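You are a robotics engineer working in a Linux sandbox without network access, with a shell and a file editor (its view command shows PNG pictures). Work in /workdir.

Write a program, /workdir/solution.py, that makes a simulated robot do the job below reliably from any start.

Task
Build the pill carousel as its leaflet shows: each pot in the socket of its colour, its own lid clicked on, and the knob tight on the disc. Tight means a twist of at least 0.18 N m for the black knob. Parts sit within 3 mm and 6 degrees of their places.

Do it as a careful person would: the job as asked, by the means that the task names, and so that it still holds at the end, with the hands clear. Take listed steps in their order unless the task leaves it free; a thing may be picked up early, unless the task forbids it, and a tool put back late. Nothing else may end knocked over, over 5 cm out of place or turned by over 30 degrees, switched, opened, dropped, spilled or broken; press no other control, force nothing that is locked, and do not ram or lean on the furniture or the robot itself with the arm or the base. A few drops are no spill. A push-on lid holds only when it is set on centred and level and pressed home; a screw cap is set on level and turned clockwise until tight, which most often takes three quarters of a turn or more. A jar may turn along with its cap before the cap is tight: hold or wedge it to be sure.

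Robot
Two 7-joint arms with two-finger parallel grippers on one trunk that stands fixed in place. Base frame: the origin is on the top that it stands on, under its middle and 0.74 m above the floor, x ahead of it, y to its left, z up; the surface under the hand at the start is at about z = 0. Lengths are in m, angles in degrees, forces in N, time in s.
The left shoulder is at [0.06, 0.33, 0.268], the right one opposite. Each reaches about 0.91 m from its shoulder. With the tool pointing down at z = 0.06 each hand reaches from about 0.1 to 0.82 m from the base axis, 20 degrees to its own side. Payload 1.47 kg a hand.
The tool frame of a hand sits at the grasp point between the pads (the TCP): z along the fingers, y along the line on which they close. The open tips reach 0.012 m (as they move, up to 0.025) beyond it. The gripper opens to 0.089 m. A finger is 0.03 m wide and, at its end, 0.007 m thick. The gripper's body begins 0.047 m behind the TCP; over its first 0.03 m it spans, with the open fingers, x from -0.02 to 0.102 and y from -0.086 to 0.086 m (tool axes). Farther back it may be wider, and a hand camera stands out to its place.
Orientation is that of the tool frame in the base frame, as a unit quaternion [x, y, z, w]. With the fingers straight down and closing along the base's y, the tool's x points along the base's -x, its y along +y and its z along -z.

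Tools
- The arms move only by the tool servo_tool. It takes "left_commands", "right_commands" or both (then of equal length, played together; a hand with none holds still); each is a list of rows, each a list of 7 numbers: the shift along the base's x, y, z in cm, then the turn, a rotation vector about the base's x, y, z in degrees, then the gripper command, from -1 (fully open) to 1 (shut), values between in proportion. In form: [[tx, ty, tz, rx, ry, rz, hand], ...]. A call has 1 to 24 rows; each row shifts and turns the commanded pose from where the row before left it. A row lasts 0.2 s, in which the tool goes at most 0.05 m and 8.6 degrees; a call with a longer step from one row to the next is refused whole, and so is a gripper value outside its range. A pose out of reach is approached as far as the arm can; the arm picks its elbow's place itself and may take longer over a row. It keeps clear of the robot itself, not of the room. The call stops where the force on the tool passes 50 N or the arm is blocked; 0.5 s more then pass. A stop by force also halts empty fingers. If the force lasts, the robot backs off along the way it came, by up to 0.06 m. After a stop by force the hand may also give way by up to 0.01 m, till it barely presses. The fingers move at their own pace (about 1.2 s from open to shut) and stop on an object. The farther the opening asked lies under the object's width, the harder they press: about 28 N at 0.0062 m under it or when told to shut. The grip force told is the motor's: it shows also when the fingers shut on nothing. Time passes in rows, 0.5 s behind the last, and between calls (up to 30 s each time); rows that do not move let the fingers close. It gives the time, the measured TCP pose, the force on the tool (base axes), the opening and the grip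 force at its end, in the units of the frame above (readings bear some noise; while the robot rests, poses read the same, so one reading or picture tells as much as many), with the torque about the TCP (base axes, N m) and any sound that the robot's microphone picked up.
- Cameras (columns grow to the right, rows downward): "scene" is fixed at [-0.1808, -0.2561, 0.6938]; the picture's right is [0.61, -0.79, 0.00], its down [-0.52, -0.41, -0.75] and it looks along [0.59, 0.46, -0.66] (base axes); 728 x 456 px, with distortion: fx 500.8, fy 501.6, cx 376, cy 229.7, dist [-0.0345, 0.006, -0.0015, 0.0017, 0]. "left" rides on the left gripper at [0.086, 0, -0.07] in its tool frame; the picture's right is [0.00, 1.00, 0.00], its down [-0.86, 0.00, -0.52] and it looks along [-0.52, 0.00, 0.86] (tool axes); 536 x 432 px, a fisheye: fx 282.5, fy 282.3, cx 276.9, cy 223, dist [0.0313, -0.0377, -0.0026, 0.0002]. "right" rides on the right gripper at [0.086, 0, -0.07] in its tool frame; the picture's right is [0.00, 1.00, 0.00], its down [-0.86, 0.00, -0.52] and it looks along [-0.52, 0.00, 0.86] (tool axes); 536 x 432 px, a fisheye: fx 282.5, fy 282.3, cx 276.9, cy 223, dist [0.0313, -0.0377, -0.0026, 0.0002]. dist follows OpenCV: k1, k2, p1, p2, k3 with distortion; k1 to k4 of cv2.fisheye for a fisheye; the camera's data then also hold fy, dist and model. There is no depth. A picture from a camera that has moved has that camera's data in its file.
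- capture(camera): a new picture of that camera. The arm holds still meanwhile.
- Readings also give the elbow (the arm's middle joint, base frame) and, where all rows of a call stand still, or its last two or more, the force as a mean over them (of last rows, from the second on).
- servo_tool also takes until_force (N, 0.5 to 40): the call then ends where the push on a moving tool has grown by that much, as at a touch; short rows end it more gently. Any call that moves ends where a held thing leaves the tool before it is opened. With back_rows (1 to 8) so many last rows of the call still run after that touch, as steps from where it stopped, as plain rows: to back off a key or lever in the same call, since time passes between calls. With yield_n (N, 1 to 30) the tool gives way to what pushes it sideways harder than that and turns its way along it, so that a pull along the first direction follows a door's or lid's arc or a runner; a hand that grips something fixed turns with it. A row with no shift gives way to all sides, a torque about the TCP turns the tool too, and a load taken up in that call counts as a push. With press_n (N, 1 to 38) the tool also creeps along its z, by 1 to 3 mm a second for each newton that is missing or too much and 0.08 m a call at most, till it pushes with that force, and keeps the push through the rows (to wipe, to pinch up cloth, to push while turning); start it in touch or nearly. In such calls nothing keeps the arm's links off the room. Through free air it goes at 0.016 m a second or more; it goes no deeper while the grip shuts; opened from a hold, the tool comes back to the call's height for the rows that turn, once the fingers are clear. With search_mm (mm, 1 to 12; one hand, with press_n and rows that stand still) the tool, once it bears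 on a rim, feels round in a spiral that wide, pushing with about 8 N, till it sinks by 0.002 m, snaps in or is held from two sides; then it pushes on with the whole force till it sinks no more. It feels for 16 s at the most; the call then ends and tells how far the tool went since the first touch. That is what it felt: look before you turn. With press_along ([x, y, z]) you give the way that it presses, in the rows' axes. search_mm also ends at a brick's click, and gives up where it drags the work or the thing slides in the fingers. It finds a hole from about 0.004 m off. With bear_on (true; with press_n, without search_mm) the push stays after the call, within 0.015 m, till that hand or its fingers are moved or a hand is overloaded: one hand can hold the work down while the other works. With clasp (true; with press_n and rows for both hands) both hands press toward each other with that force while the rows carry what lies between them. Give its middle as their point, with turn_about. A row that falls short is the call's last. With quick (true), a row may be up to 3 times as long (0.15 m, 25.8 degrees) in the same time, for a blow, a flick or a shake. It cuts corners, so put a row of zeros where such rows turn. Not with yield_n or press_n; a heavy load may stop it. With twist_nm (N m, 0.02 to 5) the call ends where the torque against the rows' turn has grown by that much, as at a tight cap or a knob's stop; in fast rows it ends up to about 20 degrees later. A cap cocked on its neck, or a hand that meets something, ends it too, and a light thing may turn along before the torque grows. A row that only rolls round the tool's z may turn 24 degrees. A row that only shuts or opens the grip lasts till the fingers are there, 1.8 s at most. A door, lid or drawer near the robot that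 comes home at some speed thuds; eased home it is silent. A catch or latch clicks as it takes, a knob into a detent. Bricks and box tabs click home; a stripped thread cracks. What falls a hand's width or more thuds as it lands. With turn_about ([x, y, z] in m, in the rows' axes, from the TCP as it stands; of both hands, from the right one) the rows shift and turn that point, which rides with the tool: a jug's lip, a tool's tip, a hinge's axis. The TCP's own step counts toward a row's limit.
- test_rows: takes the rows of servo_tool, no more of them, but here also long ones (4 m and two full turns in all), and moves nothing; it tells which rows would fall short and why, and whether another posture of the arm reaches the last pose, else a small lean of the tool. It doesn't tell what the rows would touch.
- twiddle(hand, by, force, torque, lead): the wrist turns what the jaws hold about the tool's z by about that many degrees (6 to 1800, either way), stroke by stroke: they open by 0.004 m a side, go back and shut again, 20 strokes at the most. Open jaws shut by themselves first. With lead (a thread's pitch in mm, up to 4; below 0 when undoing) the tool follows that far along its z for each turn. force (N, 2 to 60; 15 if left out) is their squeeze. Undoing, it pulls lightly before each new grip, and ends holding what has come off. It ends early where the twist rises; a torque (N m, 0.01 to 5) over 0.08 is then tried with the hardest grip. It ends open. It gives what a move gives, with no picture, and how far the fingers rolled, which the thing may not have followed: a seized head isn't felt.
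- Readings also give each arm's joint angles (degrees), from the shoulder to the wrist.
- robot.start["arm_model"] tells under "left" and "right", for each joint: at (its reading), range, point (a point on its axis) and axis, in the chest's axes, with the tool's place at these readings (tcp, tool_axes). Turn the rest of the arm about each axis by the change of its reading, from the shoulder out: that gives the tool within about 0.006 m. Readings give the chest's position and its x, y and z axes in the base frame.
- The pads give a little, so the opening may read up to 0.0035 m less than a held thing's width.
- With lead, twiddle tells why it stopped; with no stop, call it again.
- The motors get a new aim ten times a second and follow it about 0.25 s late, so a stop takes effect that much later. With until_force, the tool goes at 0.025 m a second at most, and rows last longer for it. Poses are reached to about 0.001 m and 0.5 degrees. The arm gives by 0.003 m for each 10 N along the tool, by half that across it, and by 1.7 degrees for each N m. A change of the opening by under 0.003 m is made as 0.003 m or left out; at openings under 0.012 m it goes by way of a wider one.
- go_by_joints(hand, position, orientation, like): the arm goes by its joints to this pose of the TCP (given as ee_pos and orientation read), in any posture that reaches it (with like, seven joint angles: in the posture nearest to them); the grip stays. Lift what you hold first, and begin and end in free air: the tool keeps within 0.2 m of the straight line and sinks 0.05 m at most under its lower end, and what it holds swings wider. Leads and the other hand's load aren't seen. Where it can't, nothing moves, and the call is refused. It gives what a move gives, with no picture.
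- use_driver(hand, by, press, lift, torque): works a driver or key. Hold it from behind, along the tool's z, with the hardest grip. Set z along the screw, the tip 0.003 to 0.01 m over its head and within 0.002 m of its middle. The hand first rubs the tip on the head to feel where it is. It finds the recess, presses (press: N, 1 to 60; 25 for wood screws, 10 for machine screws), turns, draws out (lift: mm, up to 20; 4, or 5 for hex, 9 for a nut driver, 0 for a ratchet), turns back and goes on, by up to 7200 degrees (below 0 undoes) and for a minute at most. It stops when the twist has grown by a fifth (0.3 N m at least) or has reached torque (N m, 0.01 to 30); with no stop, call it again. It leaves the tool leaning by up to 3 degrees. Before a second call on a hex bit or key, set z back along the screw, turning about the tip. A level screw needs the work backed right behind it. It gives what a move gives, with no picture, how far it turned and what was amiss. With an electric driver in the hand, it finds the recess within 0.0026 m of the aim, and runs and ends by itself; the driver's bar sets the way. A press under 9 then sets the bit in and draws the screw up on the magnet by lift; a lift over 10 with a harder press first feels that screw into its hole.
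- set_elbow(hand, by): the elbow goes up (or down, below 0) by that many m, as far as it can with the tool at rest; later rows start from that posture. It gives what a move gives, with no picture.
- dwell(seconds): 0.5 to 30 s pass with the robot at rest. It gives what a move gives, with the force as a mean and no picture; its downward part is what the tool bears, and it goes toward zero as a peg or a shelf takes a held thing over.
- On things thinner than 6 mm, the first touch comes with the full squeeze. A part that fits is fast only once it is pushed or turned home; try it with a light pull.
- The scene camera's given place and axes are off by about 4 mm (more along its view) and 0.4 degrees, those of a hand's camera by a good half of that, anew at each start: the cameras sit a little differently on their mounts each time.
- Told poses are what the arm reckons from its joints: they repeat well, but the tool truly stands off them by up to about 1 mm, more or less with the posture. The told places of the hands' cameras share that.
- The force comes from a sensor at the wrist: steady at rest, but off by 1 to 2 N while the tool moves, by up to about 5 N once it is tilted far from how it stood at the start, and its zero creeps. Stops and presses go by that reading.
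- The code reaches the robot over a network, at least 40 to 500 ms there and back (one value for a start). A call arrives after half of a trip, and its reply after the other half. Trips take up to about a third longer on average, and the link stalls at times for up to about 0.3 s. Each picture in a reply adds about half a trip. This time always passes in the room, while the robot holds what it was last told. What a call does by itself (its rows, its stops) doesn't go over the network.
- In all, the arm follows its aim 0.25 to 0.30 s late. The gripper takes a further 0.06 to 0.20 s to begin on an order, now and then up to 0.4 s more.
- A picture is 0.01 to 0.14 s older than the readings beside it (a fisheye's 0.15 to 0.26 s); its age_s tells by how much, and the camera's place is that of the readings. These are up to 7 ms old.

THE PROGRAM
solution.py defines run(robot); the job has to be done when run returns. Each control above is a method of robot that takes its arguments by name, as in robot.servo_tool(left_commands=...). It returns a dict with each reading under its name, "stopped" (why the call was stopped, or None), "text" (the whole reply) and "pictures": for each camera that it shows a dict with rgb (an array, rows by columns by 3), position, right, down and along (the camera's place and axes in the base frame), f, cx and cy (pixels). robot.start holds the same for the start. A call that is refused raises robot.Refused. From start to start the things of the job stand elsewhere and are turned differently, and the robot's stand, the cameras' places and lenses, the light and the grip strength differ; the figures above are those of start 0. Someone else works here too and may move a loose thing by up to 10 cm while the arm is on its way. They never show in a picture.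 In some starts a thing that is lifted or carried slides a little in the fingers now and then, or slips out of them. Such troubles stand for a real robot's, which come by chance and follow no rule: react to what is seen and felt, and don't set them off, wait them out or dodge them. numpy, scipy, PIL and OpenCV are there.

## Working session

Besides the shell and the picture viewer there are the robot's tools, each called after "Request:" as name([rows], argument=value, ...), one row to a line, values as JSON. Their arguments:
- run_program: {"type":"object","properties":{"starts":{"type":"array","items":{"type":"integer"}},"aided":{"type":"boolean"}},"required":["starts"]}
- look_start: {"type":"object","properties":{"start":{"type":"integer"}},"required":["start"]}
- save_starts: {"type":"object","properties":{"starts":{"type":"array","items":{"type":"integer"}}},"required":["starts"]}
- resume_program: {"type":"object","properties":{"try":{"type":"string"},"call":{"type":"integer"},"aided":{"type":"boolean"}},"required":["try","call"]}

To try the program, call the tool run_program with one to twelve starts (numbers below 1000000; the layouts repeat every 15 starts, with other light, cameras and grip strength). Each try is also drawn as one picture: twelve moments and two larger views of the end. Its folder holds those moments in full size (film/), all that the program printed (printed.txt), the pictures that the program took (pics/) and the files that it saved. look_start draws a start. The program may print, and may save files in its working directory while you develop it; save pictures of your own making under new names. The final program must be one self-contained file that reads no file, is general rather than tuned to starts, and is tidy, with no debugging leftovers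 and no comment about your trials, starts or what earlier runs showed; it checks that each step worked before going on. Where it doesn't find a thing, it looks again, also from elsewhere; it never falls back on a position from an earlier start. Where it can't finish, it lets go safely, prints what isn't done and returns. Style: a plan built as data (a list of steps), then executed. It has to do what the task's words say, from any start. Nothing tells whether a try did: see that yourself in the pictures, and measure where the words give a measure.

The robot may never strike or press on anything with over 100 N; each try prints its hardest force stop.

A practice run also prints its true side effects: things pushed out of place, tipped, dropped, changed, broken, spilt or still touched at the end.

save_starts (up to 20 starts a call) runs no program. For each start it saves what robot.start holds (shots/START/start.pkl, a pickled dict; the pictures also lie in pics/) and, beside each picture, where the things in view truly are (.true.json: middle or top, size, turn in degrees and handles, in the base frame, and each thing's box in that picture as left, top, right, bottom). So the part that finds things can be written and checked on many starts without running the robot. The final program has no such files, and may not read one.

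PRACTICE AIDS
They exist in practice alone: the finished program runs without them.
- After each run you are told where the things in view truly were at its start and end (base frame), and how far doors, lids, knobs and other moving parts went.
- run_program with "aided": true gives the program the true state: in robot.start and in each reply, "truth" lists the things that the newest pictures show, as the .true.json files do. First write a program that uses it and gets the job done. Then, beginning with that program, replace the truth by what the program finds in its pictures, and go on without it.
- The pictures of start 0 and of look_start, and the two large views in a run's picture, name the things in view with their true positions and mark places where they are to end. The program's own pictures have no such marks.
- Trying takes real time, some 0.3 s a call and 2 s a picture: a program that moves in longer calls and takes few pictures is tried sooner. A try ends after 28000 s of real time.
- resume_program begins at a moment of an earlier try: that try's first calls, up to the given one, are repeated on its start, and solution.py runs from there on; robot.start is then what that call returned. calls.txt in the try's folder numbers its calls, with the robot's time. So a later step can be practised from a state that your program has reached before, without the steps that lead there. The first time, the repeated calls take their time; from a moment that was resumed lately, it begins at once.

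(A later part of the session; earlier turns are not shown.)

```bash
cd /workdir && cat src/20_vision.py
```

```text
# ---------------------------------------------------------------- seeing

class View:
    """A picture of a hand camera, with the place from which it was taken."""

    def __init__(self, picture, mount, tool, opening):
        self.told = (np.array(picture["position"], float),
                     np.array([picture[key] for key in ("right", "down", "along")], float).T)
        self.focal = np.array([picture["f"], picture["fy"]])
        self.centre = np.array([picture["cx"], picture["cy"]])
        angles = np.linspace(0.0, 1.25, 500)
        bent = angles * np.polyval([*picture["dist"][::-1], 1.0], angles ** 2)
        self.lens = np.r_[angles, np.pi], np.r_[bent, bent[-1] + 1.5]
        self.remount(mount)
        rgb = cv2.GaussianBlur(np.asarray(picture["rgb"], np.float32), (0, 0), 0.7)
        self.pixels = np.dstack(np.meshgrid(np.arange(rgb.shape[1]), np.arange(rgb.shape[0])))

        self.clear = (length((self.pixels - self.centre) / self.focal) < 1.06).astype(np.uint8)
        self.clear[:3] = self.clear[-26:] = self.clear[:, :3] = self.clear[:, -3:] = 0
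        for block in hand_blocks(round(opening * 1000))[:-3]:
            corners = self.project(tool[0] + tool[1].apply(block)).round().astype(np.int32)
            cv2.fillConvexPoly(self.clear, cv2.convexHull(corners), 0)

        # The table is grey, and most of what is seen of the work space is table.
        ground = self.on_plane(self.pixels[::4, ::4], 0.0)[..., :2]
        table = (self.clear[::4, ::4] > 0) & (length(ground - WORK_MIDDLE) < 0.4)
        self.rgb = rgb / np.maximum(np.median(rgb[::4, ::4][table | (table.sum() < 500)], 0), 8)
        hue, saturation, value = cv2.split(cv2.cvtColor(self.rgb, cv2.COLOR_RGB2HSV))
        self.hue, self.saturation = hue, saturation * value / (value + 0.08)
        self.light = np.log(self.rgb.mean(2) + 0.1)

    def remount(self, mount):
        """Corrects the camera's told place by a shift and a turn in its own axes."""
        place, axes = self.told
        self.place = place + axes @ mount[:3]
        self.axes = axes @ cv2.Rodrigues(np.array(mount[3:6]))[0]

    def project(self, points):
        local = (points - self.place) @ self.axes
        bent = np.interp(np.arctan2(length(local[..., :2]), local[..., 2]), *self.lens)
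        return self.centre + self.focal * unit(local[..., :2]) * bent[..., None]

    def on_plane(self, pixels, z):
        flat = (pixels - self.centre) / self.focal
        angle = np.interp(length(flat), *self.lens[::-1])[..., None]
        ray = np.concatenate([unit(flat) * np.sin(angle), np.cos(angle)], -1) @ self.axes.T
        return self.place + ray * ((z - self.place[2]) / np.minimum(ray[..., 2:], -1e-3))

    def tint(self, colour):
        """How much each pixel looks like that colour."""
        if colour in HUES:
            width = 11.0 if HUES[colour] < 60 else 19.0
            return self.saturation * np.clip(1.5 - abs(wrap(self.hue - HUES[colour])) / width, 0, 1)
        greyness = 0.0 if colour == "shade" else -self.saturation
        return (0.5 if colour == "white" else -0.5) * self.light + greyness

    def silhouette(self, part):
        return cv2.convexHull(self.project(part.points()).astype(np.float32))

    def cover(self, parts, margin):
        """Mask of the pixels that these parts take up, widened by a margin."""
        mask = np.zeros_like(self.clear)
        for part in parts:
            cv2.fillConvexPoly(mask, self.silhouette(part).round().astype(np.int32), 1)
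        return cv2.dilate(mask, np.ones((2 * margin + 1,) * 2))

    def edges(self, part, others, window):
        """Points on a part's outline, and across each the nearest edge of the right sense.

        Gives the points (as weights on the part's own), the outline's normals, the edges'
        pixels and whether an edge was found at all."""
        points = part.points()
        pixels = self.project(points)
        loop = cv2.convexHull(pixels.astype(np.float32), returnPoints=False)[:, 0]
        first, second = loop, np.roll(loop, -1)
        along = np.r_[0.0, np.cumsum(length(pixels[second] - pixels[first]))]
        count = int(np.clip(along[-1] / 3.0, 16, 120))
        marks = np.interp(np.arange(count) * along[-1] / count, along, np.arange(len(along)))
        first, second, share = first[marks.astype(int)], second[marks.astype(int)], marks % 1.0
        blend = np.zeros((count, len(points)))
        blend[np.arange(count), first], blend[np.arange(count), second] = 1.0 - share, share
        points, normals = blend @ points, unit(pixels[second] - pixels[first]) @ [[0, -1], [1, 0]]
        pixels = self.project(points)

        margin = 0.0 if part.colour in HUES else 3.0
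        seen = (sample(self.clear, pixels + normals * (2 * margin - 3.0)) > 0) & (
            sample(self.clear, pixels - normals * 4.0) > 0)
        for other in others:
            beyond = 1.0 if other.colour == part.colour else -0.01  # like on like shows no edge
            seen &= other.meets(self.place, points + beyond * (points - self.place)) == 1.0
        blend, pixels, normals = blend[seen], pixels[seen], normals[seen]

        steps = np.arange(-window - 1.5, window + 1.51, 0.25)
        lines = pixels[:, None] + steps[:, None] * normals[:, None]
        tint, rgb = sample(self.tint(part.colour), lines), sample(self.rgb, lines, cv2.INTER_CUBIC)
        steps, slope = steps[6:-6], length(rgb[:, 7:-3] - rgb[:, 3:-7])
        peak = (slope[:, 1:-1] >= slope[:, :-2]) & (slope[:, 1:-1] >= slope[:, 2:])
        worth = (peak * np.sqrt(slope[:, 1:-1]) * np.clip(tint[:, :-12] - tint[:, 12:], 0.0, 0.25))
        best = (worth * np.exp(-0.5 * (steps / window) ** 2)).argmax(1)
        found = worth[np.arange(len(best)), best] > 0.005
        return blend, normals, pixels + normals * steps[best, None], found


def sample(image, pixels, manner=cv2.INTER_LINEAR):
    """An image's values at any array of pixels; zero outside it."""
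    flat = np.asarray(pixels, np.float32).reshape(-1, 2)
    grid = np.resize(flat, (len(flat) // 256 + 1, 256, 2))
    values = cv2.remap(image, grid, None, manner).reshape(-1, *image.shape[2:])
    return values[:len(flat)].reshape(*np.shape(pixels)[:-1], *image.shape[2:])


def fit(views, model, spread, others=(), windows=(7, 4, 2.5, 2), mount=None):
    """Fits the outlines of the parts model(change) to the edges in the views.

    spread tells how far each number of the change may be expected to go.  With a mount,
    its last six correct that.  Gives the change and the share of the outlines on an edge."""
    spread = np.array(spread, float)

    def pose(scaled):
        for view in views if mount is not None else ():
            view.remount(mount + (scaled * spread)[-6:])
        return [feature for part in model(scaled * spread) for feature in part.features()]

    def misses(scaled):
        points = [part.points() for part in pose(scaled)]
        return np.concatenate([((view.project(blend @ points[index]) - edges) * normals).sum(1)
                               for view, index, blend, normals, edges, _ in matches])

    scaled, nudges = np.zeros(len(spread)), 1e-3 * np.eye(len(spread))
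    for window in windows:
        parts = pose(scaled)
        matches = [(view, index, *view.edges(part, [*others, *set(parts) - {part}], window))
                   for view in views for index, part in enumerate(parts)]
        found, miss = np.concatenate([match[-1] for match in matches]), misses(scaled)
        slopes = np.array([misses(scaled + nudge) - miss if size else 0.0 * miss
                           for nudge, size in zip(nudges, spread)]) * 1e3
        for slack in np.geomspace(window, max(0.12 * window, 0.45), 8):
            weighed = slopes * found / (1.0 + (miss / slack) ** 2)
            step = -np.linalg.solve(weighed @ slopes.T + np.eye(len(spread)),
                                    weighed @ miss + scaled)
            scaled, miss = scaled + step, miss + step @ slopes
    pose(scaled)
    return scaled * spread, (found & (abs(miss) < 1.0)).sum() / max(len(miss), 16)


def blobs(view, colour, known):
    """Convex outlines of the patches of a colour that these known things do not account for."""
    tint = view.tint(colour) * view.clear * (1 - view.cover(
        [thing for thing in known if thing.colour == colour], 2))
    for level in (0.13, 0.22, 0.33, 0.45):
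        mask = cv2.morphologyEx((tint > level).astype(np.uint8), cv2.MORPH_CLOSE, np.ones((3, 3)))
        for contour in cv2.findContours(mask, cv2.RETR_LIST, cv2.CHAIN_APPROX_SIMPLE)[0]:
            hull = cv2.convexHull(contour).astype(np.float32)
            area = -cv2.contourArea(contour, oriented=True)  # below zero for a hole
            if max(120, 0.6 * cv2.contourArea(hull)) < area < 30000:
                yield hull


def centroid(outline):
    moments = cv2.moments(outline)
    return np.array([moments["m10"], moments["m01"]]) / max(moments["m00"], 1e-6)


def match(view, blob, part):
    """Slides a part, at its height, under a patch; gives it and how well the two overlap."""
    for step in range(2):
        height = part.middle[2]
        start = view.on_plane(centroid(view.silhouette(part)), height) if step else part.middle
        part = replace(part, foot=part.foot + view.on_plane(centroid(blob), height) - start)
        if length(part.foot[:2] - WORK_MIDDLE) > WORK_RADIUS:
            return part, 0.0
    outline = view.silhouette(part)
    shared = cv2.intersectConvexConvex(blob, outline)[0]
    return part, shared / (cv2.contourArea(blob) + cv2.contourArea(outline) - shared)


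def ground_grid(cell, z=0.0):
    steps = np.arange(-WORK_RADIUS, WORK_RADIUS, cell)
    x, y = np.meshgrid(steps + WORK_MIDDLE[0], steps + WORK_MIDDLE[1])
    return np.dstack([x, y, np.full_like(x, z)])


def rounds(view, part, cell=0.002):
    """Places where a circle of a flat part's size stands out from the table by its shade."""
    grid = ground_grid(cell, part.foot[2] + part.shape.height)
    pixels = view.project(grid)
    light = cv2.GaussianBlur(sample(view.light, pixels), (0, 0), 1.0)
    slope = np.dstack(np.gradient(-light if part.colour == "white" else light)[::-1])
    slope *= (cv2.erode(sample(view.clear, pixels), np.ones((7, 7)))
              / (length(slope) + 0.012))[..., None]
    steps = np.arange(-56, 57) * cell
    spokes = np.dstack(np.meshgrid(steps, steps))
    rim = np.exp(-0.5 * ((length(spokes) - part.shape.radius) / (0.5 * cell)) ** 2)
    votes = sum(cv2.filter2D(slope[..., i], -1, unit(spokes)[..., i] * rim / rim.sum())
                for i in range(2))
    peaks = (votes > max(0.2, 0.6 * votes.max())) & (votes == cv2.dilate(votes, np.ones((15, 15))))
    return [(replace(part, foot=np.r_[place[:2], part.foot[2]]), min(0.65 + 0.45 * vote, 0.99))
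            for place, vote in zip(grid[peaks], votes[peaks])]


def sightings(views, postures, known=(), least_overlap=0.65):
    """Where a part may be, in one of these postures: the likeliest first, each with a worth
    that is about a half for each view that shows it plainly."""
    if postures[0].kind in ("disc", "plate"):
        seen = [rounds(view, postures[0]) for view in views]
    else:
        seen = [[match(view, blob, posture) for blob in blobs(view, postures[0].colour, known)
                 for posture in postures] for view in views]
    seen = [[(part, overlap ** 16) for part, overlap in found if overlap > least_overlap]
            for found in seen]
    ranked = []
    for part, own in itertools.chain(*seen):
        votes = [max([vote for other, vote in found if other.lean is part.lean
                      and length(other.foot - part.foot) < 0.01], default=0.0) for found in seen]
        ranked.append((part, 0.8 * sum(votes) + 0.2 * own))
    kept = []
    for part, worth in sorted(ranked, key=lambda pair: -pair[1]):
        if all(length(other.middle - part.middle) > 0.015 for other, _ in kept):
            kept.append((part, worth))
    return kept


def posture(views, part, near, known):
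    """How a part lies, in whatever way, close to a place: so that it covers the most of its
    colour in front of the known things.  Gives it and the share of its outline on an edge."""
    steps = np.linspace(-1.0, 1.0, 56) * (0.035 + 1.5 * part.shape.radius)
    window = near + np.stack(np.meshgrid(steps, steps, 0.0), axis=-1).reshape(-1, 3)
    unlike = np.array([True] + [thing.colour != part.colour for thing in known])
    rays = []
    for view in views:
        pixels = view.project(window)
        ground = view.on_plane(pixels, 0.0)
        ways = np.array([np.ones(len(window)), *(thing.meets(view.place, ground) for thing in known)])
        telling = sample(view.clear, pixels) * unlike[ways.argmin(0)]
        tint = np.clip(sample(view.tint(part.colour), pixels), 0.0, 0.35) * telling
        around = cv2.GaussianBlur(tint.reshape(56, 56), (0, 0), 9.0).ravel()
        rays.append((np.tile(view.place, (len(window), 1)),
                     view.place + ways.min(0)[:, None] * (ground - view.place),
                     (tint - 0.8 * around - 0.04) * telling))
    starts, ends, worths = map(np.concatenate, zip(*rays))

    def misfit(guess):
        posed = part.posed(guess[:3], np.r_[guess[3:], 0.0])
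        sunk = max(-0.001 - posed.points()[:, 2].min(), 0.0)
        return 1e4 * sunk - worths @ (posed.meets(starts, ends) < 1.0)

    bounds = [*(near[:2, None] + [-0.035, 0.035]), (0.002, 0.09), (-1.6, 1.6), (-1.6, 1.6)]
    best = optimize.differential_evolution(misfit, bounds, strategy="currenttobest1bin",
                                           maxiter=70, tol=0.002, seed=0, polish=False).x
    body = part.posed(best[:3], np.r_[best[3:], 0.0])
    ends_up = [body.posed(body.middle, lean_to(sign * body.axes[:, 2])) for sign in (1, -1)]
    guess = max(ends_up, key=lambda way: likelihood(views, way, known))
    change, share = fit(views, lambda c: [guess.moved(c)], [0.002] * 3 + [0.1] * 3, known, (4, 3, 2))
    return guess.moved(change), share


def likelihood(views, part, known):
    """How much speaks for a part's lying this way round and not the other."""
    if part.kind == "disc":
        return -part.tilt
    mouth = part.mouth
    centre = mouth.points().mean(0)
    facing = max(unit(view.place - centre) @ unit(centre - part.middle) for view in views)
    _, share = fit(views, lambda c: [mouth.moved(c)], [0.001] * 3 + [0.03] * 3, [part, *known], (3, 2))
    return (share - 0.55) * max(facing, 0.0)


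def find_base(views):
    """The white plate that has the sockets' colours on it, turned to suit them; or None."""
    turns, best, most = np.arange(0.0, 360.0, 2.0), None, 0.5
    for plate, _ in sightings(views, [Part("plate", "white", np.zeros(3))])[:4]:
        votes = np.zeros(len(turns))
        for colour in COLOURS:
            sockets = np.array([Base(plate.foot, turn).socket(colour) for turn in turns])
            rings = sockets[:, None] + SHAPES["ring"].points[::4] * [0.93, 0.93, 1.0]
            votes += np.max([sample(view.tint(colour), view.project(rings)).mean(1)
                             for view in views], axis=0)
        if votes.max() > most:
            best, most = Base(plate.foot, turns[votes.argmax()]), votes.max()
    return best


def bare_table(view, parts):
    """Mask of the even, grey surface round these parts, and of the parts themselves."""
    light = cv2.GaussianBlur(view.light, (0, 0), 1.0)
    rough = (length(np.dstack(np.gradient(light))) > 0.016) | (view.light < -0.8) | (
        cv2.blur(view.saturation, (5, 5)) > 0.13)
    even = 1 - cv2.dilate(cv2.medianBlur(rough.astype(np.uint8), 3), np.ones((3, 3)))
    known = view.cover(parts, 8)
    even = cv2.morphologyEx(even * view.clear * (1 - known), cv2.MORPH_OPEN, np.ones((7, 7)))
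    count, labels = cv2.connectedComponents(even)
    beside = np.bincount(labels[cv2.dilate(known, np.ones((15, 15))) * even > 0], minlength=count)
    return ((beside > 0.2 * beside.max())[labels] | known) * view.clear


def skyline(views):
    """For each pixel of the first view, how high at most the thing stands that it shows:
    the height at which its fine detail agrees with that in the views taken close by."""
    def pooled(image):
        return cv2.GaussianBlur(image, (0, 0), 2.0) + 0.5 * cv2.GaussianBlur(image, (0, 0), 7.0)

    details = [cv2.GaussianBlur(view.light, (0, 0), 1.0) - cv2.GaussianBlur(view.light, (0, 0), 3.0)
               for view in views]
    details = [detail / (abs(detail) + 0.03) for detail in details]
    first, levels, misses = views[0], np.arange(0.0, TALLEST, 0.005), []
    for z in levels:
        points, miss, count = first.on_plane(first.pixels[::2, ::2], z), 0.015, 0.015
        for view, detail in zip(views[1:], details[1:]):
            pixels = view.project(points)
            shown = sample(view.clear, pixels) * first.clear[::2, ::2]
            miss = miss + shown * abs(sample(detail, pixels) - details[0][::2, ::2])
            count = count + shown
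        misses.append(pooled(miss) / pooled(count))
    sure = np.min(misses, 0) < 0.8 * np.median(misses, 0)
    heights = np.where(sure, levels[np.argmin(misses, 0)], 0.0).astype(np.float32)
    heights = cv2.dilate(cv2.medianBlur(heights, 5), np.ones((5, 5)))
    heights[~ndimage.binary_closing(sure, iterations=3)] = TALLEST
    return cv2.resize(heights, first.light.shape[::-1])


def seen_through(view, parts, heights=TALLEST):
    """Which cells of the space over the table a view shows to hold nothing but these parts."""
    heights = np.where(view.clear, np.maximum(heights + 0.006, SMALL), TALLEST)
    heights = np.where(bare_table(view, parts), -CELL, heights).astype(np.float32)
    grid = ground_grid(CELL)
    return np.dstack([sample(TALLEST - heights, view.project(grid + z * UP)) > TALLEST - z
                      for z in np.arange(0.0, TALLEST - CELL / 2, CELL)])
```

```bash
cd /workdir && cat src/30_room.py src/40_arm.py
```

```text
# ---------------------------------------------------------------- the work space

class Room:
    """What stands where, and how a hand gets about among it."""

    def __init__(self):
        self.parts = {(kind, colour): Part(kind, colour) for kind, colour in KIT}
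        self.fitted = []
        self.base = None
        self.table = None  # outline of the ground on which the parts were first found
        self.free = np.any([length(ground_grid(CELL)[..., None, :2] - shoulder) < 0.1
                            for shoulder in SHOULDERS.values()], axis=0)  # of other things
        self.leeway = np.ones(self.free.shape)  # each cell's distance from other things

    def loose(self):
        return [part for part in self.parts.values()
                if part.foot is not None and part not in self.fitted]

    def things(self):
        frame = [self.base.plate, self.base.post, *self.base.rings()] if self.base else []
        return frame + self.fitted + self.loose()

    def place(self, part, base=None):
        """Where a part's foot belongs."""
        base = base or self.base
        middle = base.socket(part.colour) if part.colour in HUES else base.foot
        return np.r_[middle[:2], REST[part.kind]]

    def in_place(self, part):
        return length(part.foot - self.place(part)) < 0.003 and part.tilt < 6.0

    def fit(self, part):
        self.fitted.append(part)
        self.set_base(self.base)

    def remove(self, part):
        part.foot = None
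        self.fitted = [other for other in self.fitted if other is not part]

    def set_base(self, base):
        self.base = Base(base.foot * [1, 1, 0], base.turn)
        for part in self.fitted:
            part.foot, part.lean = self.place(part), np.zeros(3)

    def identify(self, views):
        """Looks for the base and the upright parts in these views; tells whether all are there."""
        base = find_base(views)
        if base is None:
            return False
        self.set_base(base)
        for part in self.parts.values():
            part.foot, part.lean = None, np.zeros(3)
            for seen, worth in sightings(views, [replace(part, foot=np.zeros(3))]):
                if worth > 0.2 and self.distances(seen.middle[None] - UP)[0] > 0.008:
                    part.foot = seen.foot
                    break
        ground = np.vstack([thing.points()[:, :2] for thing in self.things()])
        self.table = cv2.convexHull(ground.astype(np.float32))
        return len(self.loose()) == len(self.parts)

    def traces(self, part, view):
        """The likeliest places at which a view shows something of a missing part."""
        postures = [replace(part, foot=z * UP, lean=np.zeros(3)) for z in (0.0, POT_TOP)]
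        postures += [part.posed(part.shape.radius * UP, np.r_[np.pi / 2 * compass(angle), 0.0])
                     for angle in (0.0, 60.0, 120.0)]
        others = self.loose() + self.fitted if part.colour not in HUES else []
        return [seen.middle for seen, _ in sightings([view], postures, self.things(), 0.3)
                if self.distances(seen.middle[None] * [1, 1, 0])[1] > -0.005
                and all(length(seen.middle - other.middle) > 0.02 for other in others)][:2]

    def chart(self, views, heights=TALLEST):
        """Adds to the map of the other things.  Unseen space counts as taken where it stands
        on the table or closely overhangs what does."""
        for view in views:
            self.free = self.free | seen_through(view, self.things(), heights)
        standing = np.logical_and.accumulate(~self.free, axis=2)
        bulky = ndimage.binary_opening(standing, np.ones((5, 5, 1)))
        full = ~self.free & (standing | ndimage.binary_dilation(bulky, np.ones((9, 9, 1))))
        full = np.pad(full, ((0, 0), (0, 0), (0, 12)))
        self.leeway = CELL * np.where(full, 0.5 - ndimage.distance_transform_edt(full),
                                      ndimage.distance_transform_edt(~full) - 0.5)

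    def posts(self, beside=None):
        """The known things, but for those at one spot, as upright posts: x, y, radius, top."""
        posts = [*FIXTURES]
        for part in self.things():
            outline, middle = part.points(), part.middle[:2]
            if beside is None or length(middle - beside[:2]) > 0.008:
                hub = 0.013 if part.kind == "disc" else 0.0
                posts.append((*middle, length(outline[:, :2] - middle).max(),
                              outline[:, 2].max() + hub))
        return np.array(posts, np.float32)

    def distances(self, points, beside=None):
        """How far points are from the known things, and from whatever else may stand there."""
        x, y, z = np.moveaxis(points, -1, 0).astype(np.float32)
        known = np.full(x.shape, 0.1, np.float32)
        for post_x, post_y, radius, top in self.posts(beside):
            low = z < top + 0.04
            wide = np.hypot(x[low] - post_x, y[low] - post_y) - radius
            known[low] = np.minimum(known[low], np.maximum(wide, z[low] - top))
        cells = np.array([y - CORNER[1], x - CORNER[0], z]) / CELL
        return known, ndimage.map_coordinates(self.leeway, cells, order=1, mode="nearest")

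    def gaps(self, poses, opening, hold=None, beside=None):
        """The same two distances for a hand and its load, at each of these poses."""
        return [gap.min(-1) for gap in self.distances(hand_points(poses, opening, hold), beside)]

    def relief(self, posts, margin, leeway):
        """A function that gives the height of the ground under points, with things widened."""
        fine = CELL / 3
        levels = ((self.leeway < leeway) * np.arange(self.leeway.shape[2])).max(2) * CELL
        heights = np.kron(levels, np.ones((3, 3)))[1:, 1:].astype(np.float32)
        for x, y, radius, top in sorted(posts.tolist(), key=lambda post: post[3]):
            post = cv2.circle(np.zeros_like(heights), (([x, y] - CORNER) / fine).round().astype(int),
                              round((radius + margin) / fine), top, -1)
            heights = np.maximum(heights, post)
        return lambda points: sample(heights, (points[..., :2] - CORNER) / fine, cv2.INTER_NEAREST)

    def route(self, arm, goal, hold=None):
        """A clear way round the shoulder to a pose: short, and with a load also low and, where
        that costs little, not over other things."""
        start, end = arm.to_polar(arm.pose), arm.to_polar(goal)
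        shares = np.linspace(0.0, 1.0, 25)
        busy = min(max(abs(end - start)[[0, 3, 4]]) / 30.0, 1.0)
        bow = np.minimum(np.minimum(shares, 1.0 - shares) * 4.0, 1.0)
        ways = []
        for bulge, timing in itertools.product((0.0, 0.04, -0.04, 0.09, -0.09, 0.15, -0.15),
                                               ((0.0, 1.0), (0.2, 0.8), (0.1, 0.5), (0.5, 0.9))):
            way = start + shares[:, None] * (end - start)
            way[:, 3:] = start[3:] + (end - start)[3:] * np.interp(shares, timing, [0, 1])[:, None]
            way[:, 1] += (np.clip(way[:, 1] + bulge, NEAR + 0.03, FAR) - way[:, 1]) * bow * busy
            ways.append([arm.polar(*mark) for mark in way])
        ways = np.array(ways)

        opening = max(arm.read("gripper_width"), arm.opening)
        known, other = (gap.min() for gap in self.gaps(ways[0, ::24], opening, hold))
        ground = self.relief(self.posts(), min(known - 0.004, 0.012), min(other - 0.008, 0.016))
        points = hand_points(ways, opening, hold)
        need = ways[..., 2] + (ground(points) + 0.011 - points[..., 2]).max(-1)
        need[:, ::24] = np.maximum(need[:, ::24], ways[:, ::24, 2])
        strides = length(np.diff(ways * [1, 1, 0, 0.002, 0.002], axis=1))
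        along = np.cumsum(np.insert(strides, 0, 0.0, axis=1), axis=1)
        fall = np.maximum(abs(along[:, None] - along[..., None]) - 0.025, 0.0)
        floor = min(start[2], end[2]) if hold else ways[..., 2]
        ways[..., 2] = np.maximum((need[:, None] - fall).max(-1), floor)
        ways[..., 2] = np.minimum(ways[..., 2], max(start[2], end[2], 0.33))

        ways = np.insert(ways, [0, 25], [arm.pose, goal], axis=1)
        change = np.diff(ways, axis=1)
        rows = np.maximum(length(change[..., :3]) / 0.04, length(change[..., 3:]) / 8.0)
        risk = 1.0 + (15.0 * ways[..., 2] + 5.0 * (ground(ways) > 0.0)) * bool(hold)
        way = ways[((rows * risk[:, 1:]).sum(1) + 200.0 * (need.max(1) > 0.335)).argmin()]
        # Pauses, so that the corners above the two ends are not cut.
        first = [way[1]] * 2 if way[1, 2] > start[2] + 0.004 else []
        last = [way[-2]] * 2 if way[-2, 2] > end[2] + 0.004 else []
        return [*first, *way[2:-2], *last, goal]

    def base_room(self, middle):
        """How much room the base would have round it, standing there."""
        rim = Part("plate", "white", middle).points()
        return min([self.distances(rim)[1].min() + 0.008] + [
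            length(part.middle[:2] - middle[:2]) - part.shape.radius - PLATE_RADIUS
            for part in self.loose()])

    def free_spots(self, part, near, arm):
        """Places on the table, in easy reach of the left hand, to set a part down."""
        spots = ground_grid(0.02).reshape(-1, 3)
        reach = length(spots[:, :2] - SHOULDERS["left"])
        spots = spots[(reach > NEAR + 0.04) & (reach < 0.55) & (length(spots) > 0.17)
                      & (length(spots[:, :2] - arm.shoulder) < FAR - 0.04)]
        spots = spots[[cv2.pointPolygonTest(self.table, spot[:2].tolist(), True) > 0.02
                       for spot in spots]]
        room = np.minimum(*self.distances(spots)) - part.shape.radius
        worth = np.minimum(room, 0.05) - 0.04 * length(spots[:, :2] - near[:2])
        return [spots[i] for i in np.argsort(-worth)[:12:3] if room[i] > 0.008]

# ---------------------------------------------------------------- moving an arm

def grip_command(opening):
    return float(np.clip(1.0 - 2.0 * opening / OPEN, -1.0, 1.0))


class Arm:
    """One arm: keeps the pose it was last told, moves it, and notes what it hears."""

    def __init__(self, robot, name, readings):
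        self.robot, self.name, self.readings = robot, name, readings
        self.shoulder = SHOULDERS[name]
        self.opening = OPEN
        self.sounds = []
        self.mount = np.zeros(6)  # correction of its camera's told place
        self.aim = self.measured()

    def read(self, what):
        return self.readings[f"{self.name}_{what}"]

    def measured(self):
        return np.array(self.read("ee_pos")), Rotation.from_quat(self.read("orientation"))

    @property
    def height(self):
        return self.read("ee_pos")[2]

    @property
    def gripping(self):
        return self.read("finger_force") > 8.0

    @property
    def pose(self):
        """The told pose, with the heading counted as the wrist is wound."""
        place, turn = self.aim
        x_axis, y_axis, z_axis = turn.as_matrix().T
        wrist = self.read("joint angles")[6] * (1 if self.name == "left" else -1)
        wound = bearing(place[:2] - self.shoulder) + wrist
        heading = wound + wrap(bearing(y_axis) + 90.0 - wound)
        return np.r_[place, heading, np.degrees(np.arctan2(x_axis[2], -z_axis[2]))]

    def polar(self, swing, radius, z, wrist, pitch=0.0):
        return np.r_[self.shoulder + radius * compass(swing), z, swing + wrist, pitch]

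    def to_polar(self, pose):
        swing = self.swing_at(pose)
        return np.array([swing, self.radius_at(pose), pose[2], pose[3] - swing, pose[4]])

    def swing_at(self, place):
        return bearing(place[:2] - self.shoulder)

    def radius_at(self, place):
        return float(length(place[:2] - self.shoulder))

    def rows(self, poses):
        (place, turn), grip, rows = self.aim, grip_command(self.opening), []
        for pose in poses:
            after = attitude(pose)
            rows.append([*((pose[:3] - place) * 100.0).tolist(),
                         *(after * turn.inv()).as_rotvec(degrees=True).tolist(), grip])
            place, turn = pose[:3], after
        return rows

    def paced(self, path, step, turn=7.8):
        """Poses along a path from the present pose, one for each row."""
        path = np.vstack([self.pose, *path])
        change = np.diff(path, axis=0)
        cost = np.maximum(length(change[:, :3]) / step, length(change[:, 3:]) / turn)
        cost = np.r_[0.0, np.cumsum(np.where(cost < 1e-9, 1.5, cost))]  # a repeat is a pause
        marks = np.linspace(0.0, cost[-1], int(np.ceil(cost[-1])) + 1)[1:]
        if cost[-1] > 0.5:
            marks = np.r_[marks[:-1], cost[-1] - 0.25 * marks[0], cost[-1]]
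        return np.column_stack([np.interp(marks, cost, column) for column in path.T])

    def reaches(self, path):
        poses = self.paced(path, 0.02, 10.0)
        if len(poses) > 24:
            keep = np.linspace(0, len(poses) - 6, 20).round().astype(int)[1:]
            poses = np.vstack([poses[keep], poses[-5:]])
        try:
            reply = self.robot.test_rows(**{f"{self.name}_commands": self.rows(poses)})
        except self.robot.Refused:
            return False
        return "fall short" not in reply["text"]

    def call(self, tool, **arguments):
        reply = getattr(self.robot, tool)(**arguments)
        self.readings.update(reply)
        self.sounds += [line for line in reply["text"].splitlines() if line.startswith("heard")]
        return reply

    def heard(self, sound):
        return any(sound in line for line in self.sounds)

    def servo(self, poses, **options):
        """Runs through poses; tells whether the call ended early in a way that is no trouble."""
        for first in range(0, len(poses), 24):
            batch, empty = poses[first:first + 24], not self.gripping
            reply = self.call("servo_tool", **{f"{self.name}_commands": self.rows(batch)},
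                              **options)
            self.aim = batch[-1][:3].copy(), attitude(batch[-1])
            why = "out of reach" if "out of reach" in reply["text"] else reply["stopped"]
            if why:
                if "asked" in why or "search_mm" in options or (empty and "left the tool" in why):
                    return True
                self.trim()
                raise Trouble(why)
        return False

    def follow(self, path, step=0.04):
        """Moves through free air and comes to rest at the path's end."""
        goal = path[-1]
        for _ in range(3):
            self.servo([*self.paced(path, step), goal])
            place, turn = self.measured()
            if (length(place - goal[:3]) < 0.0025
                    and (turn * attitude(goal).inv()).magnitude() < np.radians(1.2)):
                return
            self.aim, path, step = (place, turn), [goal], 0.01
            if length(self.read("contact_force")) > 10.0:
                break
        raise Trouble(f"the {self.name} arm did not arrive")

    def feel(self, start, goal, force=4.0, step=0.003):
        """Goes along a line that begins close by and stops at a touch; tells if there was one."""
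        self.trim()
        touched = self.servo(self.paced([start, goal], step), until_force=force)
        if touched:
            way = unit(goal[:3] - start[:3])
            self.aim = start[:3] + way * ((self.measured()[0] - start[:3]) @ way), self.aim[1]
        return touched

    def look(self):
        picture = self.call("capture", camera=self.name)["pictures"][self.name]
        return View(picture, self.mount, self.measured(), self.read("gripper_width"))

    def trim(self):
        """Counts further moves from where the tool is, so that its lag is made up."""
        self.aim = self.measured()

    def press(self, force, path=None, rows=3, **options):
        """Pushes down with a force, standing still or along a path."""
        poses = [self.pose] * rows if path is None else self.paced(path, 0.005)
        stopped = self.servo(poses, press_n=force, **options)
        give = 0.0003 * max(self.read("contact_force")[2], 0.0)
        self.aim[0][2] = self.height - give
        return stopped

    def grip(self, opening):
        self.opening = opening
        row = [0.0] * 6 + [grip_command(opening)]
        if self.call("servo_tool", **{f"{self.name}_commands": [row]})["stopped"]:
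            self.trim()

    def holds(self, width):
        return self.gripping and abs(self.read("gripper_width") - width) < 0.004

    def shut_on(self, width):
        """Shuts the fingers; tells whether they meet a thing that wide."""
        self.grip(width - 0.008)
        return self.holds(width)

    def twist(self, width, torque):
        """Grips a thing, winds it clockwise up to a torque and lets go; gives the torque felt."""
        slack, felt = self.read("ft_torque")[2], 0.0
        for _ in range(40 * self.shut_on(width)):
            self.servo([self.pose - [0.0, 0.0, 0.0, 0.3, 0.0]])
            felt = self.read("ft_torque")[2] - slack
            if felt >= torque:
                break
        self.grip(width + 0.012)
        self.trim()
        return felt

    def raise_elbow(self):
        """Brings an elbow that has swung out back on top."""
        if abs(self.read("joint angles")[2]) > 25.0:
            with contextlib.suppress(self.robot.Refused):
                self.call("set_elbow", hand=self.name, by=0.3)
                self.trim()
```

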